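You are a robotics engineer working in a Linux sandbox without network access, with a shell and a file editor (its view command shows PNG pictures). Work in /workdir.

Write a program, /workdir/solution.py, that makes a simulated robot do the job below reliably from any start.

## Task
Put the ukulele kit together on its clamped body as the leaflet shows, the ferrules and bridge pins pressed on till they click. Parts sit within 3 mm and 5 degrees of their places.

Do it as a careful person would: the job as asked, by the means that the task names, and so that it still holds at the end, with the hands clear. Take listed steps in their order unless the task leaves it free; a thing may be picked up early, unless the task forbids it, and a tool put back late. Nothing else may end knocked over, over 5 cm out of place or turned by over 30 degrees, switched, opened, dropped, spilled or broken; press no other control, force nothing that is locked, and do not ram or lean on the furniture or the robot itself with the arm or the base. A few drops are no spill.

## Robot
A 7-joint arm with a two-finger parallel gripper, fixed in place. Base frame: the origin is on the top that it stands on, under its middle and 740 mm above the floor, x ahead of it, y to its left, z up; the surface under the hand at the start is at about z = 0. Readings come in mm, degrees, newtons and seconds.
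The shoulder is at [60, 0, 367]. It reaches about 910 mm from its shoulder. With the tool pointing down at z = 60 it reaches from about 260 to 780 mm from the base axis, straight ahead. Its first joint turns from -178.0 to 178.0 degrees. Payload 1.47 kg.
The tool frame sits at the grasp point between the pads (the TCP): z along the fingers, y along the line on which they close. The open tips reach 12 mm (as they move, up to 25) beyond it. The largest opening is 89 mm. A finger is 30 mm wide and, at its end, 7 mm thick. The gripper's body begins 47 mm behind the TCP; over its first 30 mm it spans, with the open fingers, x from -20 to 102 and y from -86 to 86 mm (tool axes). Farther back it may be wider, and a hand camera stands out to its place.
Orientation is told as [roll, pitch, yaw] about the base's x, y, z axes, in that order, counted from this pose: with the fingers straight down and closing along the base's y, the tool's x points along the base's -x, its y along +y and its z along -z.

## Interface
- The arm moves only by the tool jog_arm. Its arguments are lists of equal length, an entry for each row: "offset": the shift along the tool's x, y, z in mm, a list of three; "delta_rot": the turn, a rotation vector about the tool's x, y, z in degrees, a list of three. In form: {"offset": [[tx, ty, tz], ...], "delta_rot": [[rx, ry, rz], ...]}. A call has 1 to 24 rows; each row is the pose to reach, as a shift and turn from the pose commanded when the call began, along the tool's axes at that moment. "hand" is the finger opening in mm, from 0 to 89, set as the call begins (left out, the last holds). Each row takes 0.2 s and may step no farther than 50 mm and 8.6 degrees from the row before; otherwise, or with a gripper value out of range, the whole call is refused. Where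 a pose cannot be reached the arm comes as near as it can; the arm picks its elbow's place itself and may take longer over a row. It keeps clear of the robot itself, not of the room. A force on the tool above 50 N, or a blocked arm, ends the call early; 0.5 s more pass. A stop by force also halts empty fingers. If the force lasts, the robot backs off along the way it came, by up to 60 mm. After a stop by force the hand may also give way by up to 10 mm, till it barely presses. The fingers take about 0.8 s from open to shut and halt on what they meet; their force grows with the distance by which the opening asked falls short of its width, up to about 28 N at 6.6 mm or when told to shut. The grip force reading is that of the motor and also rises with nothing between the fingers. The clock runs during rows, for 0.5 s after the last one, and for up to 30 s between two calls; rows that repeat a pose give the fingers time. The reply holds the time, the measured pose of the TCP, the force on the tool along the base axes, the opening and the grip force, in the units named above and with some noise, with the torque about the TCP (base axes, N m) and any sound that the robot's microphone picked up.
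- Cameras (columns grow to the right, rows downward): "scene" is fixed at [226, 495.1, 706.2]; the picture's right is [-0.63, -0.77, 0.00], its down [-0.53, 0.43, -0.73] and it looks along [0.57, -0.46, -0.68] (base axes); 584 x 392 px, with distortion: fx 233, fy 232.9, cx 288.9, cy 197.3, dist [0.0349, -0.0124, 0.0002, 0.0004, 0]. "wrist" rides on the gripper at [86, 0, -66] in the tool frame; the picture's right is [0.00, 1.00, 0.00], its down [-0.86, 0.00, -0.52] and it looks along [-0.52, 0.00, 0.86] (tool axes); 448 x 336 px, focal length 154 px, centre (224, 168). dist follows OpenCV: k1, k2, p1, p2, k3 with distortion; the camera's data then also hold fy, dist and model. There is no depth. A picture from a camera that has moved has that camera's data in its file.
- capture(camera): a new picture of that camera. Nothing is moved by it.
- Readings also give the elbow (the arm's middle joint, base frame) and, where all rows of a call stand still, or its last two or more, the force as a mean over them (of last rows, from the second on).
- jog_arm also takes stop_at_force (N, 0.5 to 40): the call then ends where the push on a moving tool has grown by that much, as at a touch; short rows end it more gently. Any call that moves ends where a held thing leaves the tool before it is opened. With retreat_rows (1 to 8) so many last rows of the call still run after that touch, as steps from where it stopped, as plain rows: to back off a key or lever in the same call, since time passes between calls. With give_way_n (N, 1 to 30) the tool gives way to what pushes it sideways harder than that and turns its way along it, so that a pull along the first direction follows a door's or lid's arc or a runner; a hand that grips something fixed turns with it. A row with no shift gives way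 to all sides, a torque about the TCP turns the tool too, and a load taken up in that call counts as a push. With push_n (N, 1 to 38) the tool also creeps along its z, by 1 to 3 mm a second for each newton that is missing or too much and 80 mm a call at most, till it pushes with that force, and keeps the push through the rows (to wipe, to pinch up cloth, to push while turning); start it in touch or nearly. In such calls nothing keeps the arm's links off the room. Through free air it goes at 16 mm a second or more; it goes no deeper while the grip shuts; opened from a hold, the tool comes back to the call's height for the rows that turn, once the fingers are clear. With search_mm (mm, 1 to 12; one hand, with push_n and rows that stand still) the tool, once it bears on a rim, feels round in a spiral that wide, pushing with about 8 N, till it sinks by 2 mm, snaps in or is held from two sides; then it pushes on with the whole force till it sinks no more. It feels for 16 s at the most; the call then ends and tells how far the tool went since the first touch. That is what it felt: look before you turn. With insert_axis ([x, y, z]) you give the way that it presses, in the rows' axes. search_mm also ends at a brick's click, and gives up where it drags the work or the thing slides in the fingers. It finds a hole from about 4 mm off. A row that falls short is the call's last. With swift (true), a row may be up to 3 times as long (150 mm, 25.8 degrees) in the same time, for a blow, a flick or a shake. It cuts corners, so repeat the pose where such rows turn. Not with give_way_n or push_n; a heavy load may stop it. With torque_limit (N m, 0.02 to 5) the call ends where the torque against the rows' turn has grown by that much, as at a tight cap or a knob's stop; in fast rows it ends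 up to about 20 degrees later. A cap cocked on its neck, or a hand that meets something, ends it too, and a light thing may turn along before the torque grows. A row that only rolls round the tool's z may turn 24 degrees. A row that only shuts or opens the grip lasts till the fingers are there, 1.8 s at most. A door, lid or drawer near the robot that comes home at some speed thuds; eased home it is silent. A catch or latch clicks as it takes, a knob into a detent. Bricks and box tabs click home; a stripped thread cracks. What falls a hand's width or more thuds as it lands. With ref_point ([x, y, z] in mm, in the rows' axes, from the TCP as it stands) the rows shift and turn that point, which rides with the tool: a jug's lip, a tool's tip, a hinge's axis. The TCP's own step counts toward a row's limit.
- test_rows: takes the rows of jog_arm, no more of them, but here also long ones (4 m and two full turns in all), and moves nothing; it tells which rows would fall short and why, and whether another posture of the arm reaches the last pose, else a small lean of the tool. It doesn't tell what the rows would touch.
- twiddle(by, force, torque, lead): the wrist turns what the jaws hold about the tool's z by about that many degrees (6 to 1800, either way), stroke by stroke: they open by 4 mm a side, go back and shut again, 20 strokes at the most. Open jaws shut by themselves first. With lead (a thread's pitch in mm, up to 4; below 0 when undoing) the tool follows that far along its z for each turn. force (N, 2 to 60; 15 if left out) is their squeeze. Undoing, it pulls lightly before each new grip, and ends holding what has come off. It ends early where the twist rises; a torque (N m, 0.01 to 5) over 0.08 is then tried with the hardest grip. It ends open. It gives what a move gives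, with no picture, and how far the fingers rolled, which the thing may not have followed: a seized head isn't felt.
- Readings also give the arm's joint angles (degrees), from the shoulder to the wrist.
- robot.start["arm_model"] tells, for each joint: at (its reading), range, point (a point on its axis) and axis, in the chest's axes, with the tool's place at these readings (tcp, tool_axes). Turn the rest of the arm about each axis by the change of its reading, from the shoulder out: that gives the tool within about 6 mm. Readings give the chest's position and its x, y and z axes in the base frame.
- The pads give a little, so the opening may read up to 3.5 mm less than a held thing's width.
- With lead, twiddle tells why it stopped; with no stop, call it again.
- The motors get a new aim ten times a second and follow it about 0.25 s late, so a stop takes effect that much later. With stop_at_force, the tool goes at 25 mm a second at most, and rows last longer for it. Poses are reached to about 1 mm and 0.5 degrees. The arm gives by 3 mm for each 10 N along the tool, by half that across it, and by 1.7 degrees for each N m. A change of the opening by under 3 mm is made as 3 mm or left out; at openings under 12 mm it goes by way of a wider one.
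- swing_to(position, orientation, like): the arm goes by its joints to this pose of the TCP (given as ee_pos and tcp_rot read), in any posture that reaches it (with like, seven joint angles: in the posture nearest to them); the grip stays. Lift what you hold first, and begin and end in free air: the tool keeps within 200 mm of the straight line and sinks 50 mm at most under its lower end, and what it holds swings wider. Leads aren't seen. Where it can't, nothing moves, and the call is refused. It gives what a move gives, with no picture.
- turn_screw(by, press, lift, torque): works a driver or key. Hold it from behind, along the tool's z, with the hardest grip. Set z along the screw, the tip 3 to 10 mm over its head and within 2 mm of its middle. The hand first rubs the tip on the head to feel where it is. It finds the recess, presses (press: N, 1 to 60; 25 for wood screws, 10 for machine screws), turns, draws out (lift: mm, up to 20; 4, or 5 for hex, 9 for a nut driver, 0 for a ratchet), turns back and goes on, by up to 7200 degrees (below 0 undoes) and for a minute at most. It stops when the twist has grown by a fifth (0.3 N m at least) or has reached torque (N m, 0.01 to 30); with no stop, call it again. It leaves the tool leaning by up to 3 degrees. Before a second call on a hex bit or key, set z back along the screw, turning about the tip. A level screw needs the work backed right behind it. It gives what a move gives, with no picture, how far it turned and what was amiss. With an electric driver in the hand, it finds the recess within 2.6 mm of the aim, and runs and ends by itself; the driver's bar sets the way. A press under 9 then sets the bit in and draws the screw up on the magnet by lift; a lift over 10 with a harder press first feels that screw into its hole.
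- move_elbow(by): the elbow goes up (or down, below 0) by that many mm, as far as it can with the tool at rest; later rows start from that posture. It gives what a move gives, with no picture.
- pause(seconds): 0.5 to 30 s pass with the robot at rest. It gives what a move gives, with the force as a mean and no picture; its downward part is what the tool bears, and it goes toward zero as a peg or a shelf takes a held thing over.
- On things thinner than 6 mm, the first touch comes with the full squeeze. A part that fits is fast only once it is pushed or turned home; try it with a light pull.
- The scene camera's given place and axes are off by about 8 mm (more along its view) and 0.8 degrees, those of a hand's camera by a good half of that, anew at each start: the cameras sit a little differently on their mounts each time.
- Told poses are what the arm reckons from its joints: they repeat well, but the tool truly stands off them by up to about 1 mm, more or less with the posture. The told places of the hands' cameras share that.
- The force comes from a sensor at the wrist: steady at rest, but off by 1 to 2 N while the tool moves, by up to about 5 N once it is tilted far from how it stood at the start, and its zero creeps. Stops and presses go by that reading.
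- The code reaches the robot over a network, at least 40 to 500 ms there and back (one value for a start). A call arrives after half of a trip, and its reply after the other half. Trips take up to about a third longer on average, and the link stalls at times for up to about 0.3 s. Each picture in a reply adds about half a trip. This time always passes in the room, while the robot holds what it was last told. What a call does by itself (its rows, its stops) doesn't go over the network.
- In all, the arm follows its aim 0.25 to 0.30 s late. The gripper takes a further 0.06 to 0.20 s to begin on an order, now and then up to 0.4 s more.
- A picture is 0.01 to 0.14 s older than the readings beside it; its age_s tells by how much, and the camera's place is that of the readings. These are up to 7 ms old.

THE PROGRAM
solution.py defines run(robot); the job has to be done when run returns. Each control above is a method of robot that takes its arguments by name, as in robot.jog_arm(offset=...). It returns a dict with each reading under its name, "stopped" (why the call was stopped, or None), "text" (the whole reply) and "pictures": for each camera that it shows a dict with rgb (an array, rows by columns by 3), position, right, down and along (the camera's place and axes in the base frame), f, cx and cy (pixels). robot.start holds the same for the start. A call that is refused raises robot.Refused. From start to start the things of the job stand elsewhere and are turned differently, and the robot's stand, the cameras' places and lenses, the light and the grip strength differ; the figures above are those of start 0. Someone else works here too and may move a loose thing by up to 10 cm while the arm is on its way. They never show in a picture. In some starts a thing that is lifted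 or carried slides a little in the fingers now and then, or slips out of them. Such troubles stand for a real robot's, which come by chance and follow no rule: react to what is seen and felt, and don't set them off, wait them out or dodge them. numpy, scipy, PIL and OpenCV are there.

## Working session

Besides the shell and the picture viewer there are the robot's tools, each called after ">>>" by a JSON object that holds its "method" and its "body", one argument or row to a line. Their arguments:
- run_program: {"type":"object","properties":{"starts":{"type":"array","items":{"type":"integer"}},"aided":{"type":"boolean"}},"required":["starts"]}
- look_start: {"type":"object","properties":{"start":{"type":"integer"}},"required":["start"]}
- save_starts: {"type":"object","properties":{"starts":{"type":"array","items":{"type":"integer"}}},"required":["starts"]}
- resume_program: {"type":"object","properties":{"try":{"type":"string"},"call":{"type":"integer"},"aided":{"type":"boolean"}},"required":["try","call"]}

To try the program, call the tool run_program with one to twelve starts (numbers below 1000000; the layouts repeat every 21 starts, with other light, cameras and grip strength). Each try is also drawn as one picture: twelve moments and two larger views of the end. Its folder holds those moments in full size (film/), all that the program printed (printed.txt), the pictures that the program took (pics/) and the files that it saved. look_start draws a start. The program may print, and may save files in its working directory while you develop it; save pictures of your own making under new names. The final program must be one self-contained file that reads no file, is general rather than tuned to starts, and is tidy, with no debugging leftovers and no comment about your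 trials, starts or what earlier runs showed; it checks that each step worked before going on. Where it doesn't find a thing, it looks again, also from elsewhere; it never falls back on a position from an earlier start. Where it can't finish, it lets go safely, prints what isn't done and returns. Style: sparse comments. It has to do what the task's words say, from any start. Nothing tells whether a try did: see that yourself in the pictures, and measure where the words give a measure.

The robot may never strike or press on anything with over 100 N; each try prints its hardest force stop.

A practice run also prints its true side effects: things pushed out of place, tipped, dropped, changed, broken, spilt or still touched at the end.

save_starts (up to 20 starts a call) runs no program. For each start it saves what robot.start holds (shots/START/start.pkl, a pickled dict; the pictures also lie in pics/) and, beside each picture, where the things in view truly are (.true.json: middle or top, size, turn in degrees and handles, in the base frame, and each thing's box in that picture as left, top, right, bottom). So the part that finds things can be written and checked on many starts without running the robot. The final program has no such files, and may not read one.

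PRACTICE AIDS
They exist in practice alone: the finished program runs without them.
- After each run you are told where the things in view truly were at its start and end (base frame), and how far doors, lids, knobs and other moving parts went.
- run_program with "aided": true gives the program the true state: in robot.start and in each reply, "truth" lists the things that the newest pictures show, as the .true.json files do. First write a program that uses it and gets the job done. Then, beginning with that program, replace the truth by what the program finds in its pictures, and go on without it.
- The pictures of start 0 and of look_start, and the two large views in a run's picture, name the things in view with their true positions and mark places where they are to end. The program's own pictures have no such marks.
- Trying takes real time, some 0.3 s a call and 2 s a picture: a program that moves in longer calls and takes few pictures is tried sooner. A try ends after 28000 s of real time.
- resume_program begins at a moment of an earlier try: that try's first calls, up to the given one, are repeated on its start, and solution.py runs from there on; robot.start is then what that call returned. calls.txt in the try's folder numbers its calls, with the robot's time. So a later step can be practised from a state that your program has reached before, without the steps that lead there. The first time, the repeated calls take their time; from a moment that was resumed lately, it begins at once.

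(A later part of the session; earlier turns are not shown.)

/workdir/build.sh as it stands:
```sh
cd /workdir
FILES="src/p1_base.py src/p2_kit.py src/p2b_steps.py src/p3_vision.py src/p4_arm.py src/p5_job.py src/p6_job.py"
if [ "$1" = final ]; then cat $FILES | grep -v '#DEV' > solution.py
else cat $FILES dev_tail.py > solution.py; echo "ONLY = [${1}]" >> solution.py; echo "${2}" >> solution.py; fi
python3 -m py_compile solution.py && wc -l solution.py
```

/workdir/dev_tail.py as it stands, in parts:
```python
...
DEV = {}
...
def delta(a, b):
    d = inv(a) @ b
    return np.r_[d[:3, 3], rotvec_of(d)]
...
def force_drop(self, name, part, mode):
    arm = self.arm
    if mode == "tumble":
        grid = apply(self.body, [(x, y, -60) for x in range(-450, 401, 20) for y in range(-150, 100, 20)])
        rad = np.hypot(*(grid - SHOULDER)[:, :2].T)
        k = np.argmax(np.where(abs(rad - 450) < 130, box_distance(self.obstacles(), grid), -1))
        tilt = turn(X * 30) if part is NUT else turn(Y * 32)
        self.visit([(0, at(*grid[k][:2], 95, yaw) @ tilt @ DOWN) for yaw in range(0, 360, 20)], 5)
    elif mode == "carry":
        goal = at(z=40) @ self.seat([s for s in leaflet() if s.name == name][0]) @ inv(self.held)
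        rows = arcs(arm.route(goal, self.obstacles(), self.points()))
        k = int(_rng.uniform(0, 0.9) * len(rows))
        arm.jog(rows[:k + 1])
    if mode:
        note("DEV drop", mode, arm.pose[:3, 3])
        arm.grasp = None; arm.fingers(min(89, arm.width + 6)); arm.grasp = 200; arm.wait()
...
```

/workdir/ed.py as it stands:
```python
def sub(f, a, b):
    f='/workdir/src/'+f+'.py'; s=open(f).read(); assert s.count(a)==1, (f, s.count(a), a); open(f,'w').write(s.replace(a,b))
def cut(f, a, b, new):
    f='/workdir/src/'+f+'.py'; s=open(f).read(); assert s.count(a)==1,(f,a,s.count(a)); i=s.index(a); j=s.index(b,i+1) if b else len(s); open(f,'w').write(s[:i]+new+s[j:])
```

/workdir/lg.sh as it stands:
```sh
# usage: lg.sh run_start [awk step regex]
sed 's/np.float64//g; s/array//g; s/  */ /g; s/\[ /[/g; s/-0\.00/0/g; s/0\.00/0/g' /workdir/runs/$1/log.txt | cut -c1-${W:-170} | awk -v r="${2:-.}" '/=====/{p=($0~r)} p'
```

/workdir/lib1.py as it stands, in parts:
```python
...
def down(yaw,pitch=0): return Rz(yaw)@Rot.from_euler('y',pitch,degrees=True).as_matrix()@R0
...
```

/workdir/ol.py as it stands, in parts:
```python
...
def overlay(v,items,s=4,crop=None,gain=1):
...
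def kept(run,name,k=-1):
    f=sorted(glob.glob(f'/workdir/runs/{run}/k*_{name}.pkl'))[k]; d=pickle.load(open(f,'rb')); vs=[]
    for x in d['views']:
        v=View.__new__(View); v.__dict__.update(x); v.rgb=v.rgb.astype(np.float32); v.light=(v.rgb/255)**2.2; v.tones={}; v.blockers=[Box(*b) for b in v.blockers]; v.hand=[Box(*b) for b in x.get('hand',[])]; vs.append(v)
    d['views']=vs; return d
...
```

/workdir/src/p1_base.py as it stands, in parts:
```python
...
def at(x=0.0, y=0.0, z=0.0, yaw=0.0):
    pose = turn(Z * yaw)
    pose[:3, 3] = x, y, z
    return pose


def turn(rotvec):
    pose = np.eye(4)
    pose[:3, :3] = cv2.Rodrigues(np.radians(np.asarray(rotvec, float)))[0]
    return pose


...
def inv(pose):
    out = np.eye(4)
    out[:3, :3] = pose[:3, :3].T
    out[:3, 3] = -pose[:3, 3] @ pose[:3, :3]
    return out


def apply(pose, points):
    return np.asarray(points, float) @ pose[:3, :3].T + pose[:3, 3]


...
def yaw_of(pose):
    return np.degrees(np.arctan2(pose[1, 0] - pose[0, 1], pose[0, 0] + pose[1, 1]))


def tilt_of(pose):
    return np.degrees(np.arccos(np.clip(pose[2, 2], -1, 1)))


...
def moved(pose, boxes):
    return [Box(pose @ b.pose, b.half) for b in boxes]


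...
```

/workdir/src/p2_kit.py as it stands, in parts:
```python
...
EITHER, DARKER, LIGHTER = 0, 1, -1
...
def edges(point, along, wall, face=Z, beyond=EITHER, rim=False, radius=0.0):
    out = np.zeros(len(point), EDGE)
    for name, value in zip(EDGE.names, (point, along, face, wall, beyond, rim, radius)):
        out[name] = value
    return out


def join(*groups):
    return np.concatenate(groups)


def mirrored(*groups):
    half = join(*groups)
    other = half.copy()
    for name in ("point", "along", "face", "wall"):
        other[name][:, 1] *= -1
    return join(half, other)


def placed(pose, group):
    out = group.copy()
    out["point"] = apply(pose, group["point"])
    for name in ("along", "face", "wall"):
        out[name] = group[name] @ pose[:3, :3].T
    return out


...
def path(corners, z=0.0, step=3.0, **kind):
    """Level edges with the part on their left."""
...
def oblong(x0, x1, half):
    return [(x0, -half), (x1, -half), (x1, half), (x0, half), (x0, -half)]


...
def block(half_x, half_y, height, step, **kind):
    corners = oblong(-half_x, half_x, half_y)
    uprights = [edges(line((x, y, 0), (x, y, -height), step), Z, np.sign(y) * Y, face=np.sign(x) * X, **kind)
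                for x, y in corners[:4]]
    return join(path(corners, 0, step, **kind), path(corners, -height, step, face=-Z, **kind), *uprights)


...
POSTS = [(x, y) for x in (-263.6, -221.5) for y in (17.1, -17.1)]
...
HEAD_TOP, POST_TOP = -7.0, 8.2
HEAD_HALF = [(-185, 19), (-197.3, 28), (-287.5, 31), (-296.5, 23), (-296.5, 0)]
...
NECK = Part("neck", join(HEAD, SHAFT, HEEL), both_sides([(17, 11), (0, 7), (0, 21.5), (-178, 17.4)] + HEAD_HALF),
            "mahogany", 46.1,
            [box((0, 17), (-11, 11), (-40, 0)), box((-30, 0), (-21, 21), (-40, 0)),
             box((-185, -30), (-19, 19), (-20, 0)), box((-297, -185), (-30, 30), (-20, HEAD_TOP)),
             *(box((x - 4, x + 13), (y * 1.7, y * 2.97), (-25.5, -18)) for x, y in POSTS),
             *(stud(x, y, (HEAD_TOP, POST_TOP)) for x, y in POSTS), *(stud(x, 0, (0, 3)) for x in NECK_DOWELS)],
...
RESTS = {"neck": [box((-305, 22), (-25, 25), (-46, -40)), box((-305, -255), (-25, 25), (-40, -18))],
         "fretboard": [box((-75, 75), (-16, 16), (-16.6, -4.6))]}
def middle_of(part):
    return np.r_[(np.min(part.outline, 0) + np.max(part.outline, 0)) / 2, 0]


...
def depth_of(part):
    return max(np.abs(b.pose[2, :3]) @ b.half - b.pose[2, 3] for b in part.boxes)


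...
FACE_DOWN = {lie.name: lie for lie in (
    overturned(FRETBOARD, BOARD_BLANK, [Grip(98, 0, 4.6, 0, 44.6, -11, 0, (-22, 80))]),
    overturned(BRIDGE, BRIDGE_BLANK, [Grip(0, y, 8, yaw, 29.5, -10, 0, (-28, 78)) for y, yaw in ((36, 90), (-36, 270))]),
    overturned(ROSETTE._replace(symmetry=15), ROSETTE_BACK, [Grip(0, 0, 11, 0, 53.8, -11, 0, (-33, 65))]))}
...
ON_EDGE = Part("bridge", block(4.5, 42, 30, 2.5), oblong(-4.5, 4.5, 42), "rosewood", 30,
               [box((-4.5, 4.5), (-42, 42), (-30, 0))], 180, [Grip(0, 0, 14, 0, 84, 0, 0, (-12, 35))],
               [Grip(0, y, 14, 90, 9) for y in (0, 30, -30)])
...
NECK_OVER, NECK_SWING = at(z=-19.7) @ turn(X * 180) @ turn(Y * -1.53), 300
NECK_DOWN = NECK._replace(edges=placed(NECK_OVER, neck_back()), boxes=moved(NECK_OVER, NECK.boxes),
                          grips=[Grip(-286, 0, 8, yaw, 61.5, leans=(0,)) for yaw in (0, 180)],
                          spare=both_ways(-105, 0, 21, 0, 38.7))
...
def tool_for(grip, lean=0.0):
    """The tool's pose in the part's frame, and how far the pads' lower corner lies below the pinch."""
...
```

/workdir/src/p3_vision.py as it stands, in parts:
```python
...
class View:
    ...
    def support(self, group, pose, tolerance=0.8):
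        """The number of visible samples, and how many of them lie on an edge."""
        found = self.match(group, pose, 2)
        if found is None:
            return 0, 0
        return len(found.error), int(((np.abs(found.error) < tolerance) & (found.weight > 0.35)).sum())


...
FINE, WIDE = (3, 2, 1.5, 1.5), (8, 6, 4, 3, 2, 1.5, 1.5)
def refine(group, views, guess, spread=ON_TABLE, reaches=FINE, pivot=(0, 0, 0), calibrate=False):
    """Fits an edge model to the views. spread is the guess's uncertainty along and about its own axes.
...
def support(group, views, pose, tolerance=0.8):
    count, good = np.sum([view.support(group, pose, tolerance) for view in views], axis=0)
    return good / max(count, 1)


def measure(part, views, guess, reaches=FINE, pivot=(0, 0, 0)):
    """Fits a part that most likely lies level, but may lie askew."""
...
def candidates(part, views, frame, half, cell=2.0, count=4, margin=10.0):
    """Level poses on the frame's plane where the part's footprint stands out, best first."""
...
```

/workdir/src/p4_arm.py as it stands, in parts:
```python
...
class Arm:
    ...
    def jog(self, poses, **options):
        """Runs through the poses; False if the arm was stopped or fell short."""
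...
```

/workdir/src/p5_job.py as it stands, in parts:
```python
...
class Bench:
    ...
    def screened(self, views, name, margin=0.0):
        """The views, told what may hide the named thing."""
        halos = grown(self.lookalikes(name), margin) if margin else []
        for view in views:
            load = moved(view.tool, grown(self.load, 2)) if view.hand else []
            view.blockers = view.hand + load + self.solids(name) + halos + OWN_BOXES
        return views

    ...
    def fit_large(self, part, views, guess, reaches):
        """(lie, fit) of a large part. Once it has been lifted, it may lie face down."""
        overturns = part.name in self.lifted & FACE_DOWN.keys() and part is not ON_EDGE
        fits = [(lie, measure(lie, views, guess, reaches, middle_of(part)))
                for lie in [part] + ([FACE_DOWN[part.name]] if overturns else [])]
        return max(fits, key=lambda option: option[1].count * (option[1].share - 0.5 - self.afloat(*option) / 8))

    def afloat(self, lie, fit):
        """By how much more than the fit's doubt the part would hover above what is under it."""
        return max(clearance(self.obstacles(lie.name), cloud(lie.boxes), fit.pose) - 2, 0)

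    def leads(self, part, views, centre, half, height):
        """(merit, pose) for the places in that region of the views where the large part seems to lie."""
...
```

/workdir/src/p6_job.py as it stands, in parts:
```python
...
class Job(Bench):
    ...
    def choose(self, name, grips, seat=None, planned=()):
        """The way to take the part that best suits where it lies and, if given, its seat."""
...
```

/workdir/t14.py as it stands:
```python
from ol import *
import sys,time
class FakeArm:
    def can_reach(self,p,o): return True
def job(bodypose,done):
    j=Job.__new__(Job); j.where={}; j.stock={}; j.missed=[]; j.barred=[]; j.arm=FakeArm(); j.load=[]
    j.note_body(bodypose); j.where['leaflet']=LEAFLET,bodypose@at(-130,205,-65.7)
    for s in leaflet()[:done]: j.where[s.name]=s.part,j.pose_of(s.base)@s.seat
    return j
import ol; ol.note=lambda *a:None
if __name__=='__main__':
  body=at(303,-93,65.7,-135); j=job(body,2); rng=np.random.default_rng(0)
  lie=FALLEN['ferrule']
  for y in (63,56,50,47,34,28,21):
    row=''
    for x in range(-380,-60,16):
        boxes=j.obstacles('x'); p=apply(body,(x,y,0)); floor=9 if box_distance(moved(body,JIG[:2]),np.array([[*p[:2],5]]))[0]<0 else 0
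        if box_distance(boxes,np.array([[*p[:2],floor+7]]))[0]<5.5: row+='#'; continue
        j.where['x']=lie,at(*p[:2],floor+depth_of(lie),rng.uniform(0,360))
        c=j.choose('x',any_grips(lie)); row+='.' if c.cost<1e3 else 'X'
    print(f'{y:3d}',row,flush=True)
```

View /workdir/v/a.png

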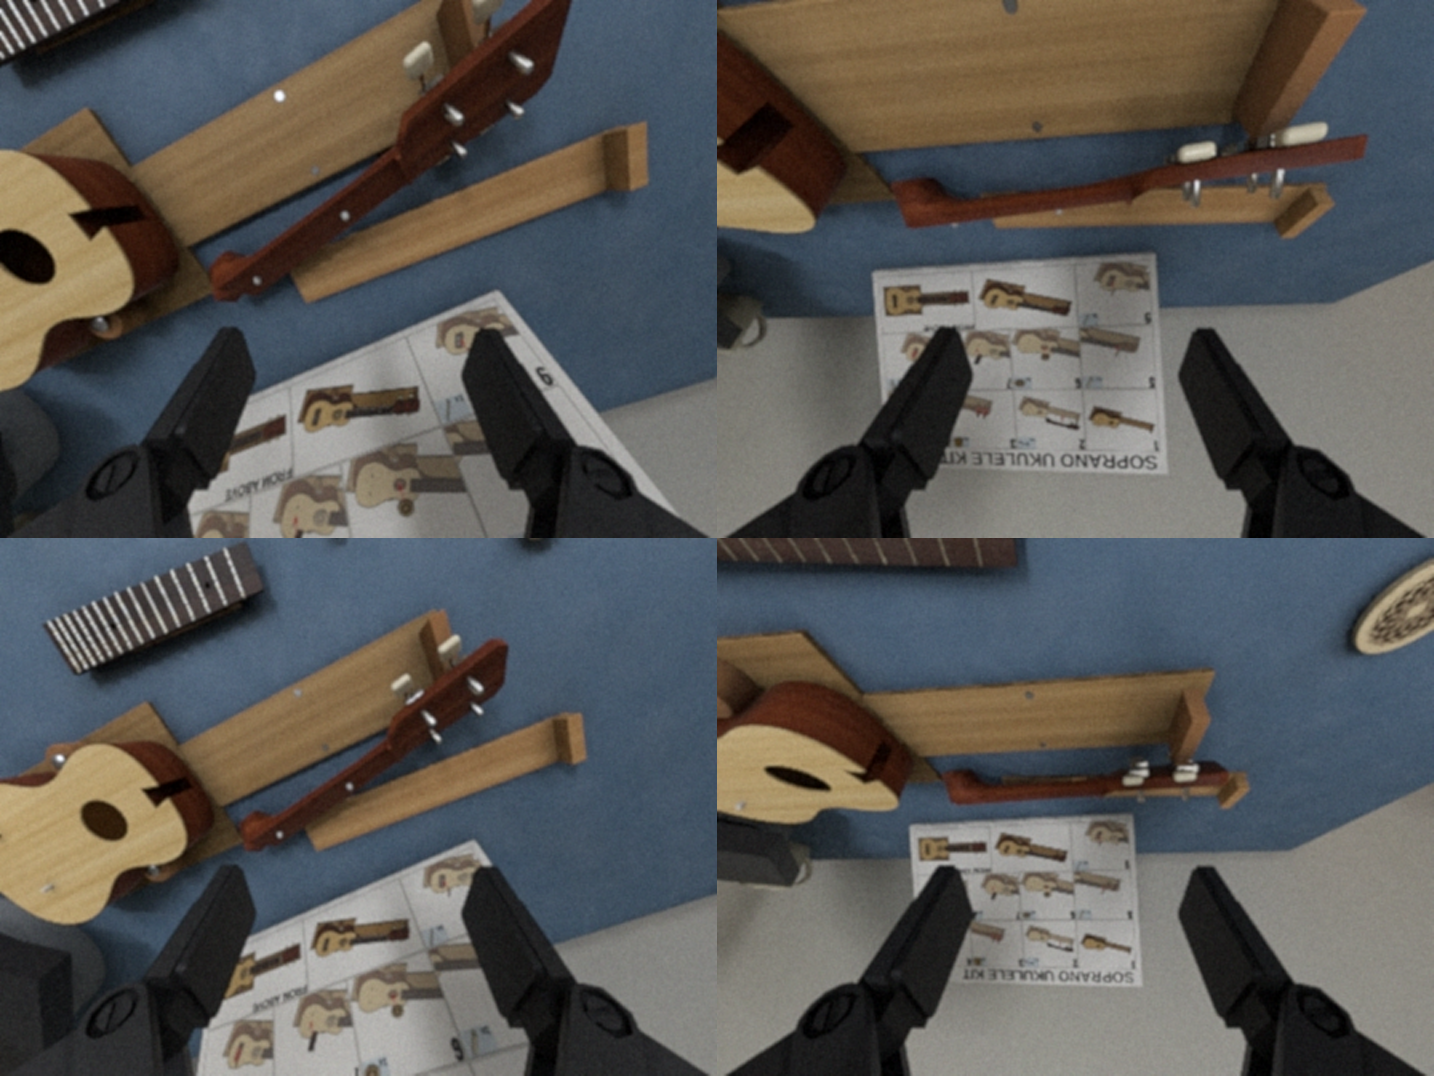

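```bash
cd /workdir; sed -i 's/Grip(-286, 0, 8, yaw, 61.5, leans/Grip(-286, 0, 8, yaw, 58.5, leans/' src/p2_kit.py; cat > t2.py <<'EOF'
from t17 import *
from t14 import job
import time,re
s=11
log=open(f'runs/042_start{s}/log.txt').read()
m=re.search(r'calibrated.*\] \[ *(\S+) +(\S+) +(\S+) *\] (\S+)',log); body=at(*map(float,m.groups()))
j=job(body,0); j.lifted={'neck'}; j.blanks=[]
j.fixtures=j.fixtures+moved(at(370.69,-371.19,46.49,133),RESTS['neck'])
d=kept(f'042_start{s}','largeneck',0); views=j.screened(d['views'],'neck'); mid=middle_of(NECK)
close=j.screened(kept(f'042_start{s}','faceneck',0)['views'],'neck')
for h in (40,51):
  frame=at(*d['centre'][:2],h,yaw_of(body))
  for score,pose in candidates(NECK,views,frame,(200,200),count=2):
    print(h,round(score,2),apply(pose,mid).round(),round(yaw_of(pose)))
    for flip in (0,180):
      for roll in (-50,0,50):
        g=pose@at(*mid,flip)@at(z=-10)@turn(X*roll)@at(z=10)@at(*-mid)
        f=refine(NECK.edges,views,g,(10,10,10,20,5,6),(8,8,6,5,4)+FINE,mid)
        f2=refine(NECK.edges,close,f.pose,(10,10,10,20,5,6),(8,6,5,4)+FINE,mid)
        print('   ',flip,roll,round(f.share,2),round(f2.share,2),apply(f2.pose,mid).round(),round(yaw_of(f2.pose)),round(tilt_of(f2.pose)))
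EOF
python3 t2.py
```

```text
40 0.48 [ 464. -380.   40.] -36
    0 -50 0.47 0.31 [ 478. -398.   34.] -41 48
    0 0 0.41 0.39 [ 468. -384.   42.] -37 8
    0 50 0.44 0.35 [ 469. -372.   58.] -37 65
    180 -50 0.49 0.58 [ 457. -382.   47.] 149 48
    180 0 0.48 0.79 [ 455. -384.   50.] 149 45
    180 50 0.35 0.43 [ 481. -377.   26.] 137 49
40 0.42 [ 428. -357.   40.] 141
    0 -50 0.41 0.32 [ 415. -369.   39.] 141 37
    0 0 0.38 0.31 [ 437. -361.   37.] 135 6
    0 50 0.36 0.33 [ 435. -347.   37.] 143 39
    180 -50 0.35 0.31 [ 429. -352.   42.] -41 48
    180 0 0.35 0.38 [ 432. -357.   43.] -46 18
    180 50 0.45 0.41 [ 440. -368.   40.] -42 72
51 0.48 [ 463. -378.   51.] 144
    0 -50 0.74 0.74 [ 455. -384.   49.] 149 47
    0 0 0.37 0.39 [ 455. -378.   41.] 150 17
    0 50 0.31 0.29 [ 475. -383.   48.] 143 47
    180 -50 0.43 0.3 [ 479. -394.   33.] -42 39
    180 0 0.31 0.39 [ 455. -377.   45.] -31 20
    180 50 0.41 0.38 [ 460. -388.   50.] -33 44
51 0.4 [ 429. -353.   51.] 144
    0 -50 0.46 0.35 [ 434. -368.   58.] 145 51
    0 0 0.33 0.33 [ 432. -365.   46.] 140 29
    0 50 0.34 0.27 [ 430. -350.   49.] 147 50
    180 -50 0.32 0.28 [ 442. -344.   51.] -35 42
    180 0 0.3 0.3 [ 436. -348.   57.] -36 13
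    180 50 0.48 0.36 [ 433. -377.   34.] -35 62
```

```bash
cd /workdir; for s in 3 8 11 15; do grep -m1 'DEV drop' runs/041_start$s/log.txt; done; cat > e1.py <<'EOF'
from ed import *
sub('p5_job', '''        """(lie, fit) of a large part. Once it has been lifted, it may lie face down."""
        overturns = part.name in self.lifted & FACE_DOWN.keys() and part is not ON_EDGE
        fits = [(lie, measure(lie, views, guess, reaches, middle_of(part)))
                for lie in [part] + ([FACE_DOWN[part.name]] if overturns else [])]
''', '''        """(lie, fit) of a large part. Once it has been lifted, it may lie face down or rolled aside."""
        overturns, middle = part.name in self.lifted & FACE_DOWN.keys() and part is not ON_EDGE, middle_of(part)
        fits = [(lie, measure(lie, views, guess, reaches, middle))
                for lie in [part] + ([FACE_DOWN[part.name]] if overturns else [])]
        if part is NECK and part.name in self.lifted:
            rolled = [guess @ at(z=-10) @ turn(X * roll) @ at(z=10) for roll in (-45, 45)]
            fits += [(part, refine(part.edges, views, pose, (10, 10, 10, 20, 5, 6), (8,) + WIDE, middle)) for pose in rolled]
''')
s=open('dev_tail.py').read()
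s=s.replace('''        arm.jog(rows[:k + 1])
''','''        for p in DEV.get("drop at", []):
            d = [np.linalg.norm(r[:3, 3] - p) for r in rows]
            if min(d) < 6: k = int(np.argmin(d))
        arm.jog(rows[:k + 1])
''')
open('dev_tail.py','w').write(s)
EOF
python3 e1.py; cat > t2.py <<'EOF'
from t17 import *
from t14 import job
import time,re
for run,s in (('042',11),('041',11),('041',15)):
    log=open(f'runs/{run}_start{s}/log.txt').read()
    m=re.search(r'calibrated.*\] \[ *(\S+) +(\S+) +(\S+) *\] (\S+)',log); body=at(*map(float,m.groups()))
    j=job(body,0); j.lifted={'neck'}; j.blanks=[]
    if s==11: j.fixtures=j.fixtures+moved(at(370.69,-371.19,46.49,133),RESTS['neck'])
    d=kept(f'{run}_start{s}','largeneck',0); t=time.time()
    L=[(round(float(mer),2),lie,level,pose) for lie in (NECK,NECK_DOWN) for level in (0,11,67) for mer,pose in j.leads(lie,d['views'],d['centre'],(0.7*220,)*2,level+depth_of(lie))]
    print(s,round(time.time()-t,1))
    close=j.screened(kept(f'{run}_start{s}','faceneck',0)['views'],'neck') if s==11 else None
    for a,b,c,p in sorted(L,key=lambda l:-l[0])[:5]:
        print('  ',a,b is NECK,c,p[:3,3].round(),round(yaw_of(p)),round(tilt_of(p)),end=' ')
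        if close:
            lie,f=j.fit_large(b,close,p,(6,4)+FINE); print(round(f.share,2),f.count,f.pose[:3,3].round(),round(yaw_of(f.pose)),round(tilt_of(f.pose)),round(j.afloat(lie,f),1),end=' ')
            if f.share>0.6:
                j.where['neck']=lie,f.pose; print(j.choose('neck',lie.grips).cost,end=''); del j.where['neck']
        print()
EOF
python3 t2.py
```

```text
DEV drop carry [302.00 253.70 136.50]
DEV drop carry [325.60 394.80 139.10]
DEV drop carry [ 457.30 -318.70  137.70]
DEV drop carry [508.70  50.60 137.90]
11 20.4
   1.22 True 11 [ 340. -307.   35.] 149 48 0.77 418 [ 340. -308.   37.] 149 45 0 0.4127279854723258
   0.98 True 0 [ 445. -401.   31.] -46 33 0.31 360 [ 461. -398.   40.] -46 23 0 
   0.97 True 0 [ 474. -426.   34.] -44 30 0.36 362 [ 469. -435.   32.] -41 79 0 
   0.9 True 11 [ 316. -272.   37.] 139 35 0.39 364 [ 308. -263.   25.] 142 82 0 
11 20.3
   1.12 False 11 [ 333. -306.   26.] 128 0 0.82 654 [ 327. -301.   26.] 129 0 0 0.8203889783266165
   1.1 True 0 [ 295. -230.   47.] 129 60 0.43 334 [ 301. -227.   43.] 137 105 0 
   1.08 True 0 [ 333. -294.   56.] 128 19 0.46 488 [ 333. -289.   32.] 128 47 0 
   1.07 True 0 [ 251. -200.   33.] 125 45 0.47 258 [ 260. -198.   42.] 103 84 0 
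   1.03 True 11 [ 337. -283.   62.] 127 18 0.37 485 [ 343. -279.   54.] 128 57 0 
15 17.7
   1.32 False 0 [480. -53.  24.] -159 2 
   1.05 False 11 [457. -66.  32.] -159 0 
```

```bash
cd /workdir; sh build.sh '"neck"' 'DROPS.update({k:"carry" for k in ONLY}); ATTEMPTS=4; DEV["short"]=1; DEV["go on"]=1; DEV["drop at"]=[(302,253.7,136.5),(325.6,394.8,139.1),(457.6,-350.9,137.7),(508.7,50.6,137.9)]'
```

```text
2398 solution.py
```

>>> {"method": "run_program", "body": {
  "starts": [3,8,11,15],
  "aided": true
}}

```text
start 3: the program ran to its end; ended at 957 s after 482 calls; force stops 0; side effects: none; picture: runs/043_start3/film.png
truly, at the start (base frame, mm): ukulele neck middle [365.0, 373.0, 31.0], turned -89.0 degrees; fretboard middle [189.0, 250.0, 15.0], turned -94.0 degrees; bridge middle [51.0, 444.0, 5.0], turned -18.0 degrees; carved rosette middle [143.0, 438.0, 6.0], turned -57.0 degrees; bone nut middle [425.0, -268.0, 18.0], turned -25.0 degrees; bone saddle middle [459.0, -284.0, 19.0], turned -25.0 degrees; brass ferrule middle [364.0, -218.0, 18.0], turned -115.0 degrees; brass ferrule middle [347.0, -254.0, 18.0], turned -115.0 degrees; brass ferrule middle [397.0, -233.0, 18.0], turned -115.0 degrees; brass ferrule middle [380.0, -269.0, 18.0], turned -115.0 degrees; leaflet middle [585.0, 216.0, 133.0], turned -85.0 degrees; neck rest middle [365.0, 370.0, 14.0], turned -89.0 degrees
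truly, at the end (base frame, mm): ukulele neck middle [480.0, -235.0, 32.0], turned -82.0 degrees; fretboard middle [189.0, 250.0, 15.0], turned -94.0 degrees; bridge middle [51.0, 444.0, 5.0], turned -18.0 degrees; carved rosette middle [143.0, 438.0, 6.0], turned -57.0 degrees; bone nut middle [424.0, -269.0, 18.0], turned -25.0 degrees; bone saddle middle [454.0, -284.0, 18.0], turned -14.0 degrees; bridge pin middle [295.0, -186.0, 14.0], turned -115.0 degrees; brass ferrule middle [364.0, -219.0, 18.0], turned -115.0 degrees; bridge pin middle [278.0, -223.0, 14.0], turned -115.0 degrees; brass ferrule middle [347.0, -255.0, 18.0], turned -115.0 degrees; bridge pin middle [328.0, -202.0, 14.0], turned -115.0 degrees; brass ferrule middle [396.0, -234.0, 18.0], turned -115.0 degrees; bridge pin middle [311.0, -238.0, 14.0], turned -115.0 degrees; brass ferrule middle [379.0, -270.0, 18.0], turned -115.0 degrees; parts holder middle [372.0, -244.0, 8.0], turned -115.0 degrees; mug middle [620.0, -390.0, 48.0], turned 0.0 degrees
neck - it slipped out of the fingers
neck - the neck was not found
neck - the neck cannot be reached
neck - the neck was not found
FAILED neck the neck was not found
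Not done: ferrule 1, ferrule 2, ferrule 3, ferrule 4, fretboard, nut, rosette, bridge, bridge pin 1, bridge pin 2, bridge pin 3, bridge pin 4, saddle.

start 8: the program ran to its end; ended at 894 s after 410 calls; force stops 0; side effects: none; picture: runs/043_start8/film.png
truly, at the start (base frame, mm): ukulele neck middle [395.0, 526.0, 31.0], turned -92.0 degrees; fretboard middle [127.0, 379.0, 15.0], turned -94.0 degrees; bridge middle [143.0, 561.0, 5.0], turned -30.0 degrees; carved rosette middle [230.0, 633.0, 6.0], turned -124.0 degrees; bone nut middle [454.0, -109.0, 18.0], turned -4.0 degrees; bone saddle middle [492.0, -111.0, 19.0], turned -4.0 degrees; brass ferrule middle [380.0, -83.0, 18.0], turned -94.0 degrees; brass ferrule middle [377.0, -123.0, 18.0], turned -94.0 degrees; brass ferrule middle [415.0, -86.0, 18.0], turned -94.0 degrees; brass ferrule middle [413.0, -126.0, 18.0], turned -94.0 degrees; neck rest middle [395.0, 523.0, 14.0], turned -92.0 degrees
truly, at the end (base frame, mm): ukulele neck middle [435.0, -82.0, 33.0], turned -99.0 degrees; fretboard middle [127.0, 379.0, 15.0], turned -94.0 degrees; bridge middle [143.0, 561.0, 5.0], turned -30.0 degrees; carved rosette middle [230.0, 633.0, 6.0], turned -124.0 degrees; bone nut middle [456.0, -110.0, 19.0], turned -4.0 degrees; bone saddle middle [490.0, -111.0, 19.0], turned -4.0 degrees; bridge pin middle [304.0, -78.0, 14.0], turned -94.0 degrees; brass ferrule middle [380.0, -83.0, 18.0], turned -94.0 degrees; bridge pin middle [301.0, -118.0, 14.0], turned -94.0 degrees; brass ferrule middle [377.0, -123.0, 18.0], turned -94.0 degrees; bridge pin middle [340.0, -80.0, 14.0], turned -94.0 degrees; brass ferrule middle [410.0, -86.0, 18.0], turned -95.0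 degrees; bridge pin middle [337.0, -120.0, 14.0], turned -94.0 degrees; brass ferrule middle [404.0, -125.0, 18.0], turned -94.0 degrees; parts holder middle [396.0, -105.0, 8.0], turned -94.0 degrees; leaflet middle [595.0, 332.0, 133.0], turned -95.0 degrees
neck - it slipped out of the fingers
neck - the neck is not where it was
neck - the neck was not found
neck - the neck was not found
FAILED neck the neck was not found
Not done: ferrule 1, ferrule 2, ferrule 3, ferrule 4, fretboard, nut, rosette, bridge, bridge pin 1, bridge pin 2, bridge pin 3, bridge pin 4, saddle.

start 11: the program ran to its end; ended at 628 s after 290 calls; force stops 0; side effects: none; picture: runs/043_start11/film.png
truly, at the start (base frame, mm): ukulele neck middle [465.0, -474.0, 31.0], turned 133.0 degrees; fretboard middle [531.0, -153.0, 15.0], turned 128.0 degrees; bridge middle [688.0, -286.0, 5.0], turned -99.0 degrees; carved rosette middle [727.0, -451.0, 6.0], turned 117.0 degrees; bone nut middle [180.0, 68.0, 18.0], turned -137.0 degrees; bone saddle middle [152.0, 42.0, 19.0], turned -137.0 degrees; bridge pin middle [304.0, 157.0, 14.0], turned 133.0 degrees; bridge pin middle [277.0, 186.0, 14.0], turned 133.0 degrees; bridge pin middle [278.0, 132.0, 14.0], turned 133.0 degrees; parts holder middle [222.0, 107.0, 8.0], turned 133.0 degrees
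truly, at the end (base frame, mm): ukulele neck middle [448.0, 152.0, 23.0], turned -150.0 degrees; fretboard middle [531.0, -153.0, 15.0], turned 128.0 degrees; bridge middle [688.0, -286.0, 5.0], turned -99.0 degrees; carved rosette middle [727.0, -451.0, 6.0], turned 117.0 degrees; bone nut middle [180.0, 68.0, 18.0], turned -137.0 degrees; bone saddle middle [152.0, 42.0, 19.0], turned -137.0 degrees
neck - it slipped out of the fingers
neck - there is no room to turn the neck over
neck - the neck is not where it was
neck - the neck is not where it was
FAILED neck the neck is not where it was
Not done: ferrule 1, ferrule 2, ferrule 3, ferrule 4, fretboard, nut, rosette, bridge, bridge pin 1, bridge pin 2, bridge pin 3, bridge pin 4, saddle.

start 15: the program ran to its end; ended at 1407 s after 648 calls; force stops 0; side effects: none; picture: runs/043_start15/film.png
truly, at the start (base frame, mm): ukulele neck middle [652.0, 115.0, 31.0], turned -134.0 degrees; fretboard middle [360.0, 163.0, 15.0], turned -101.0 degrees; bridge middle [505.0, 272.0, 5.0], turned -72.0 degrees; carved rosette middle [577.0, 235.0, 6.0], turned -132.0 degrees; bone nut middle [220.0, -361.0, 18.0], turned -37.0 degrees; bone saddle middle [251.0, -384.0, 19.0], turned -37.0 degrees; brass ferrule middle [171.0, -299.0, 18.0], turned -127.0 degrees; brass ferrule middle [147.0, -331.0, 18.0], turned -127.0 degrees; brass ferrule middle [200.0, -321.0, 18.0], turned -127.0 degrees; brass ferrule middle [176.0, -353.0, 18.0], turned -127.0 degrees; leaflet middle [566.0, -248.0, 133.0], turned -133.0 degrees; parts holder middle [174.0, -326.0, 8.0], turned -127.0 degrees
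truly, at the end (base frame, mm): fretboard middle [360.0, 163.0, 15.0], turned -101.0 degrees; bridge middle [505.0, 272.0, 5.0], turned -72.0 degrees; carved rosette middle [577.0, 235.0, 6.0], turned -132.0 degrees; bone nut middle [219.0, -359.0, 18.0], turned -37.0 degrees; bone saddle middle [245.0, -381.0, 18.0], turned -40.0 degrees; bridge pin middle [111.0, -253.0, 14.0], turned -127.0 degrees; bridge pin middle [87.0, -285.0, 14.0], turned -127.0 degrees; brass ferrule middle [147.0, -331.0, 18.0], turned -127.0 degrees; leaflet middle [566.0, -248.0, 133.0], turned -133.0 degrees; neck rest middle [650.0, 113.0, 14.0], turned -134.0 degrees
neck - it slipped out of the fingers
neck - the neck was not found
neck - the neck was not found
neck - the neck was not found
FAILED neck the neck was not found
Not done: ferrule 1, ferrule 2, ferrule 3, ferrule 4, fretboard, nut, rosette, bridge, bridge pin 1, bridge pin 2, bridge pin 3, bridge pin 4, saddle.
```

```bash
cd /workdir; for s in 3 8 11 15; do echo "## $s"; W=150 sh lg.sh 043_start$s '= neck' | grep -v straighten | awk '/DEV drop/{p=1} p' | awk '/slide/{n++; if(n%6!=1) next} {print}' | head -26; done
```

```text
## 3
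DEV drop carry [302.50 253.90 136.90]
TROUBLE it slipped out of the fingers
leaflet 0.99 165 [-161.98 209.66 -64.63 -0.01 0.09 4.83]
face 1.4 False False 0.78 605 [402.70 148.40 21.77] -93 0.0
choose 0.09 (-286, 0, 8, 180, 58.5, 0, 0, (0,)) 0 [50 563.00 35.00 216.00 0 0] True 
source 0.75 0.46 557 [0.15 0.32 0.09 0 0 -0.07] [403.01 148.23 21.86]
at [0.11 0.40 0.11 0 0.20 -0.12] [-0.30 -0.20 0.50]
closed 58.1 27.6 [-0.20 -0.30 0.70]
hang 34 [24.00 405.00 341.00 253.00 0 20] [-0.10 -0.20 -1.00]
stands [430.22 168.83 260.26] [-0.10 0 0.10]
 slide 100.0 [430.70 163.50 274.90] [0.10 -0.20 0.10]
 slide 100.0 [430.50 163.00 269.40] [-0.10 0.10 0.30]
 slide 100.0 [431.20 163.10 263.90] [0 0 0.10]
 slide 100.0 [430.70 163.30 257.60] [0 0 0]
 slide 100.0 [430.40 163.50 252.60] [-0.20 -0.10 0.20]
laid [460.31 -86.58 15.19] [-0.30 -0.20 3.00]
 !! short ((4.143470909506525), (0.8897350544649925)) [8.1, -17.6, 28.6, 162.2, -40.9, 31.7, -68.9] [-0.20 -0.40 0.60]
face 0.68 True False 0.37 342 [435.47 -246.41 21.69] -100 71.71
face 0.64 True False 0.38 309 [453.54 -239.13 9.23] -107 94.32
face 0.56 True False 0.3 369 [492.81 82.64 36.27] 75 78.5
face 0.52 True False 0.28 352 [434.53 60.28 106.96] 90 104.78
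face 0.6 True False 0.44 347 [456.03 -242.93 101.80] -96 74.75
face 0.57 True False 0.4 300 [460.95 -25.09 68.46] 92 29.41
face 0.54 True False 0.42 480 [447.20 -238.03 44.58] -92 25.88
face 0.5 True False 0.41 420 [481.45 66.24 49.30] 86 8.92
face 0.6 True False 0.54 252 [201.96 265.41 53.93] 100 51.26
## 8
DEV drop carry [325.20 394.20 138.10]
 !! 113.5 ['heard: thud'] 44.4 [325.2, 394.2, 137.9]
TROUBLE it slipped out of the fingers
leaflet 0.99 153 [-192.64 219.16 -64.98 0.11 0.05 -5.04]
face 1.05 False False 0.64 568 [367.65 273.90 21.77] -91 17.82
face 0.94 True False 0.36 352 [349.34 219.93 -0.37] -97 77.93
face 0.93 False False 0.24 474 [388.09 454.33 38.98] 85 0.0
face 0.99 True False 0.46 411 [374.15 270.67 46.82] -87 42.74
face 0.92 True False 0.48 310 [373.03 556.26 9.99] 97 120.98
choose 0.07 (-286, 0, 8, 180, 58.5, 0, 0, (0,)) 0 [61.00 638.00 38.00 208.00 18.00 1.00] True 
source 0.59 0.59 557 [5.96 -1.23 -1.47 -0.13 0.66 -0.64] [366.86 267.98 19.92]
TROUBLE the neck is not where it was
face 1.23 False False 0.52 652 [368.82 269.83 26.88] -91 17.87
face 0.92 True False 0.38 511 [387.35 261.95 32.13] -90 2.14
face 0.76 True False 0.36 365 [364.03 308.16 52.37] -86 81.47
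TROUBLE the neck was not found
face 0.96 False False 0.44 571 [366.21 228.91 27.96] -91 21.94
face 0.92 True False 0.31 417 [351.06 170.88 4.92] -97 65.22
face 0.88 True False 0.46 400 [373.58 220.28 58.74] -89 47.77
face 0.87 True False 0.35 298 [362.12 394.67 65.91] 84 38.22
face 0.96 False False 0.6 577 [370.12 270.45 30.86] -90 17.22
face 0.94 True False 0.46 443 [380.75 227.48 49.11] -92 3.44
choose 0.07 (-286, 0, 8, 180, 58.5, 0, 0, (0,)) 0 [61.00 636.00 38.00 209.00 17.00 -1.00] True 
source 0.64 0.58 549 [2.08 -5.80 -8.73 0.42 1.95 -1.61] [367.16 268.20 20.84]
source 0.63 0.62 826 [0.34 -0.05 0.44 0.04 -0.13 0] [366.97 267.86 21.23]
at [0.34 -0.48 0.01 -0.05 -0.15 -0.20] [-0.20 -0.10 0.10]
## 11
DEV drop carry [457.50 -349.30 137.40]
 !! 108.2 ['heard: thud'] 44.8 [457.4, -349.6, 137.2]
TROUBLE it slipped out of the fingers
leaflet 1.0 161 [-133.06 225.70 -64.16 0.18 -0.05 2.40]
face 1.39 False False 0.68 689 [354.27 -299.43 26.61] 123 0.0
face 1.09 True False 0.43 494 [359.23 -300.38 52.64] 121 22.39
face 1.0 False False 0.52 683 [329.56 -267.73 25.02] 124 0.0
face 1.04 True False 0.39 494 [360.92 -288.39 46.22] 120 42.18
choose 2.44 (-286, 0, 8, 180, 58.5, 0, 0, (0,)) 0 [-50 703.00 40 173.00 0 0] True 
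source 0.68 0.39 594 [2.06 2.69 1.52 0 0 0.60] [350.89 -299.20 28.13]
at [-0.81 -0.08 0.78 0.10 0 -0.23] [0 0.20 0.50]
closed 58.0 27.4 [0.10 0.20 0.60]
TROUBLE there is no room to turn the neck over
put down [27.00 561.00 308.00 213.00 0 0] [416.32 8.26 294.83]
 !! 277.5 ['heard: thud, thud'] 65.9 [559.3, 255.3, 308.1]
face 1.43 False False 0.58 615 [327.46 84.75 21.17] -150 0.0
face 1.01 False False 0.36 627 [292.50 61.25 21.49] -150 0.0
face 0.79 False False 0.33 633 [474.09 160.25 86.57] -137 0.0
face 0.97 False False 0.42 689 [325.79 87.56 22.53] -151 0.0
face 0.94 True False 0.4 318 [563.73 237.85 39.12] 27 110.85
face 0.88 False False 0.44 689 [367.56 104.72 18.87] -151 0.0
face 0.69 True False 0.43 197 [331.53 -254.82 38.49] -140 101.16
face 0.63 True False 0.28 176 [265.27 -307.51 28.74] -158 132.69
face 0.6 True False 0.64 110 [280.06 -65.41 -18.86] 152 82.8
face 0.45 True False 0.36 223 [254.01 50.23 52.22] 122 72.0
choose 0.01 (-286, 0, 8, 180, 58.5, 0, 0, (0,)) 0 [24.00 563.00 34.00 186.00 0 0] True 
## 15
DEV drop carry [509.10 52.00 138.20]
 !! 121.5 ['heard: thud'] 44.4 [509.3, 52.2, 137.9]
TROUBLE it slipped out of the fingers
leaflet 1.0 139 [-76.76 200.27 -65.44 -0.17 0.04 2.19]
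face 1.37 False False 0.75 662 [454.91 -34.49 30.88] -157 2.4
choose 0.04 (-286, 0, 8, 180, 58.5, 0, 0, (0,)) 0 [7.00 662.00 32.00 197.00 1.00 -2.00] True 
source 0.63 0.5 571 [-1.33 -1.86 -9.47 -0.56 2.33 -0.49] [455.08 -32.50 21.35]
source 0.62 0.54 845 [0.06 0.08 -0.08 0 0 0.03] [455.05 -32.59 21.27]
at [0.33 -0.66 -0.28 -0.30 -0.20 -0.12] [0 -0.50 0]
closed 58.0 26.6 [-0.10 -0.50 -0.10]
hang 20 [6.00 634.00 341.00 217.00 0 20] [0.60 -0.20 -0.60]
stands [694.28 68.48 259.96] [0.10 0.10 0.40]
 slide 100.0 [690.50 64.60 275.10] [0.10 -0.10 0.20]
 slide 100.0 [690.60 64.90 269.60] [0 0.10 0]
 slide 100.0 [690.60 64.60 263.70] [-0.10 0.30 0]
 slide 100.0 [690.70 65.00 258.30] [0 0.10 0.20]
 slide 100.0 [691.10 64.70 252.30] [0.10 0.20 -0.10]
laid [505.95 -105.27 17.14] [1.20 1.00 2.00]
face 0.52 True False 0.17 218 [515.53 57.96 27.79] 44 92.12
face 0.49 True False 0.19 508 [550.31 52.89 104.46] 45 0.0
face 0.49 True False 0.38 297 [607.78 -51.29 21.76] 51 99.22
face 0.48 True False 0.41 310 [410.96 -228.62 -5.16] -139 70.88
face 0.45 True False 0.41 284 [358.13 -226.69 76.88] 179 107.4
face 0.42 True False 0.59 170 [264.31 -179.45 29.49] -137 89.95
face 1.18 False False 0.66 624 [293.24 -298.08 22.57] -137 0.0
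choose 0.14 (-286, 0, 8, 180, 58.5, 0, 0, (0,)) 0 [-13.00 456.00 36.00 236.00 0 0] True 
```

View /workdir/runs/043_start3/film.png

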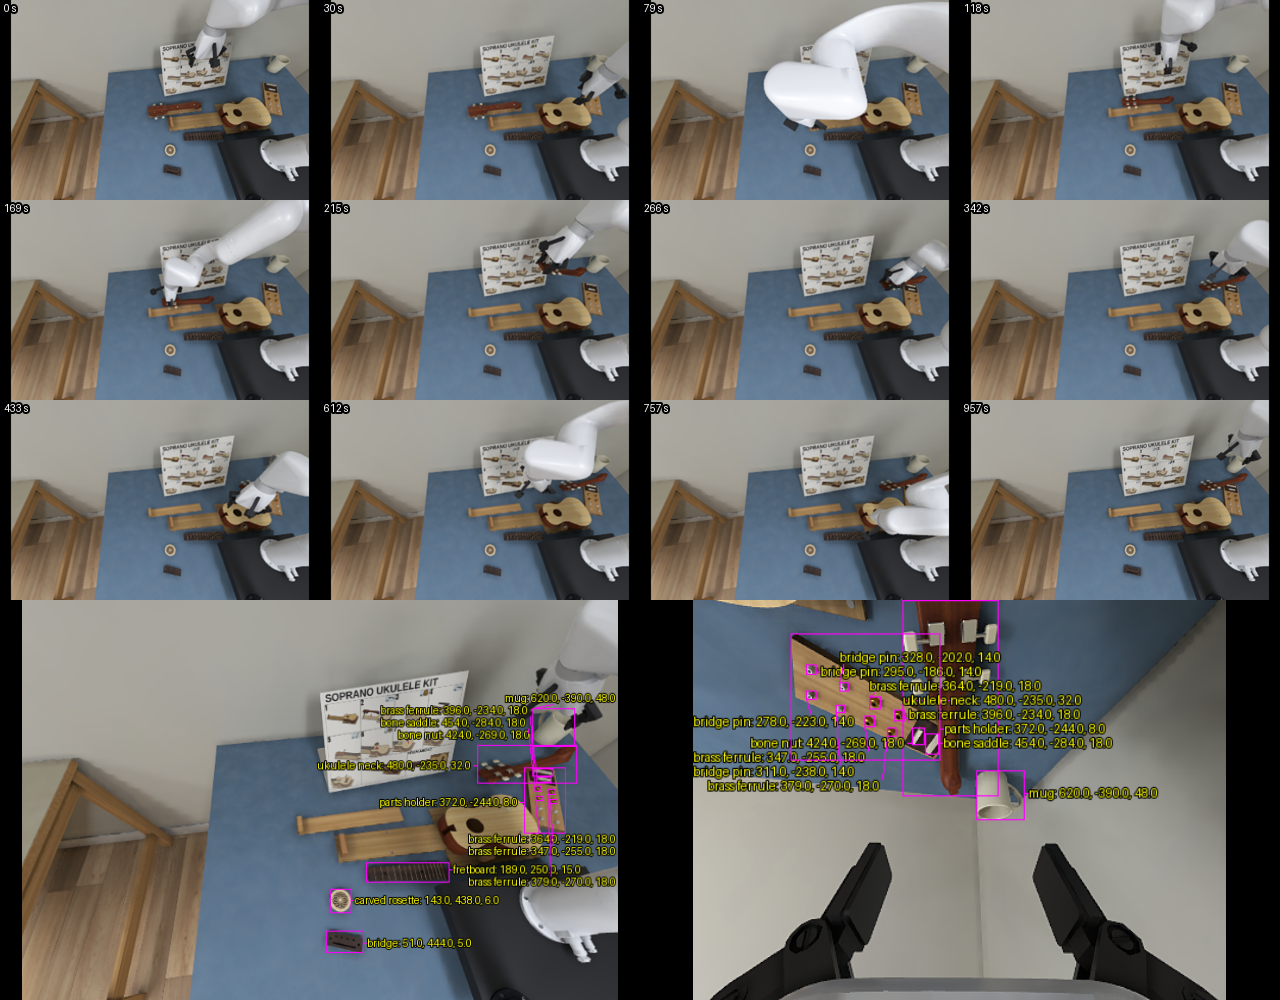

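```bash
cd /workdir; cat > t2.py <<'EOF'
from t17 import *
ims=[]
for s in (3,8,15):
    v=kept(f'043_start{s}','hang',0)['views'][0]
    held=inv(tool_for(NECK_DOWN.grips[1],0)[0]); pinch=np.array([-283,0,1.])
    v.blockers=v.hand
    best=max(((lambda f:(f.share*min(1,f.count/150),a,f))(refine(NECK_DOWN.edges,[v],v.tool@held@at(*pinch)@turn(Y*a)@at(*-pinch),(3,1,3,1,4,1),(6,4)+FINE,pinch)) for a in range(-10,100,5)),key=lambda t:t[0])
    f=best[2]; print(s,round(f.share,2),f.count,delta(v.tool@held@at(*pinch),f.pose@at(*pinch)),'droop',np.degrees(np.arcsin(-f.pose[2,0])))
    ims.append(overlay(v,[(NECK_DOWN.edges,f.pose)],1))
cv2.imwrite('v/a.png',np.hstack(ims))
EOF
python3 t2.py
```

```text
3 0.66 246 [ 2.09  0.11 -1.58 -0.56 -0.65 -0.18] droop 19.43077171251561
8 0.66 220 [ 0.02 -0.09 -0.59 -0.24 -0.33  0.06] droop 19.62640030018255
15 0.66 229 [ 1.41  0.19 -2.83 -0.5  -3.9  -0.07] droop 15.70125112446359
```

```bash
cd /workdir; cat > t2.py <<'EOF'
from t17 import *
keys = [(at(x + 6, y * 2.53, -26.6), block(6.3, 5.4, 3.8, 3.5, beyond=DARKER)) for x, y in POSTS]
gears = [(at(x + 0.8, y, -27.4), block(7.8, 7.6, 4.8, 3.5, beyond=DARKER)) for x, y in POSTS]
J=lambda l: join(*(placed(p@turn(X*180),g) for p,g in l))
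top=lambda hx,hy: path(oblong(-hx,hx,hy),0,2.5,beyond=DARKER,rim=True)
G=dict(key=J(keys),gear=J(gears),keytop=J([(p,top(6.3,5.4)) for p,_ in keys]),geartop=J([(p,top(7.8,7.6)) for p,_ in gears]),
 shaft=join(*[edges([(x, 0, -1.2)], X, Y, radius=side * (21 + x / 40)) for x in range(-175, -39, 3) for side in (1, -1)]),
 head=mirrored(path([(-197.3, 26.5), (-286, 29.5), (-295, 21.5), (-295, 0)], -19.6, 2.5, face=-Z)),
 headtop=mirrored(path(HEAD_HALF, HEAD_TOP, 2.5)), face=mirrored(path([(0, 21.5), (-178, 17.4)])),
 tail=mirrored(path([(17.5, 0), (17.5, 11.5), (0, 7), (0, 12.5)], -40, 2, face=-Z, rim=True)))
ims=[]
for run,s,k in (('043',3,1),('043',8,1),('043',8,2),('043',11,1),('043',11,2),('043',11,3),('043',15,1),('042',8,1)):
    d=kept(f'{run}_start{s}','neck_src',k); P=d['source']
    print(s,k,round(support(NECK_DOWN.edges,d['views'],P),2),{n:(round(float(support(g,d['views'],P@NECK_OVER)),2),sum(v.support(g,P@NECK_OVER)[0] for v in d['views'])) for n,g in G.items()})
    if (s,k) in ((11,2),(15,1)): ims.append(np.hstack([overlay(v,[(NECK_DOWN.edges,P)],2,gain=1.4) for v in d['views'][:2]]))
cv2.imwrite('v/a.png',np.vstack(ims))
EOF
python3 t2.py
```

```text
3 1 0.69 {'key': (0.42, 74), 'gear': (0.69, 160), 'keytop': (0.55, 74), 'geartop': (0.8, 192), 'shaft': (0.77, 184), 'head': (0.74, 140), 'headtop': (0.08, 52), 'face': (0.0, 0), 'tail': (0.0, 0)}
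8 1 0.6 {'key': (0.64, 73), 'gear': (0.57, 160), 'keytop': (0.51, 80), 'geartop': (0.47, 192), 'shaft': (0.54, 184), 'head': (0.67, 140), 'headtop': (0.98, 52), 'face': (0.0, 0), 'tail': (0.0, 0)}
8 2 0.64 {'key': (0.69, 65), 'gear': (0.56, 160), 'keytop': (0.47, 75), 'geartop': (0.5, 192), 'shaft': (0.65, 184), 'head': (0.69, 140), 'headtop': (0.96, 52), 'face': (0.0, 0), 'tail': (0.0, 0)}
11 1 0.58 {'key': (0.41, 78), 'gear': (0.51, 160), 'keytop': (0.38, 65), 'geartop': (0.52, 192), 'shaft': (0.73, 184), 'head': (0.63, 140), 'headtop': (0.58, 52), 'face': (0.0, 0), 'tail': (0.19, 32)}
11 2 0.58 {'key': (0.53, 78), 'gear': (0.42, 160), 'keytop': (0.57, 75), 'geartop': (0.56, 192), 'shaft': (0.71, 184), 'head': (0.61, 140), 'headtop': (0.6, 52), 'face': (0.0, 0), 'tail': (0.59, 32)}
11 3 0.58 {'key': (0.51, 79), 'gear': (0.49, 160), 'keytop': (0.54, 76), 'geartop': (0.55, 192), 'shaft': (0.71, 184), 'head': (0.61, 140), 'headtop': (0.79, 52), 'face': (0.0, 0), 'tail': (0.38, 32)}
15 1 0.57 {'key': (0.42, 65), 'gear': (0.64, 160), 'keytop': (0.52, 71), 'geartop': (0.56, 192), 'shaft': (0.52, 184), 'head': (0.75, 140), 'headtop': (0.56, 52), 'face': (0.0, 0), 'tail': (0.03, 32)}
8 1 0.65 {'key': (0.56, 81), 'gear': (0.6, 160), 'keytop': (0.52, 88), 'geartop': (0.65, 192), 'shaft': (0.7, 184), 'head': (0.71, 140), 'headtop': (0.06, 52), 'face': (0.0, 0), 'tail': (0.0, 0)}
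```

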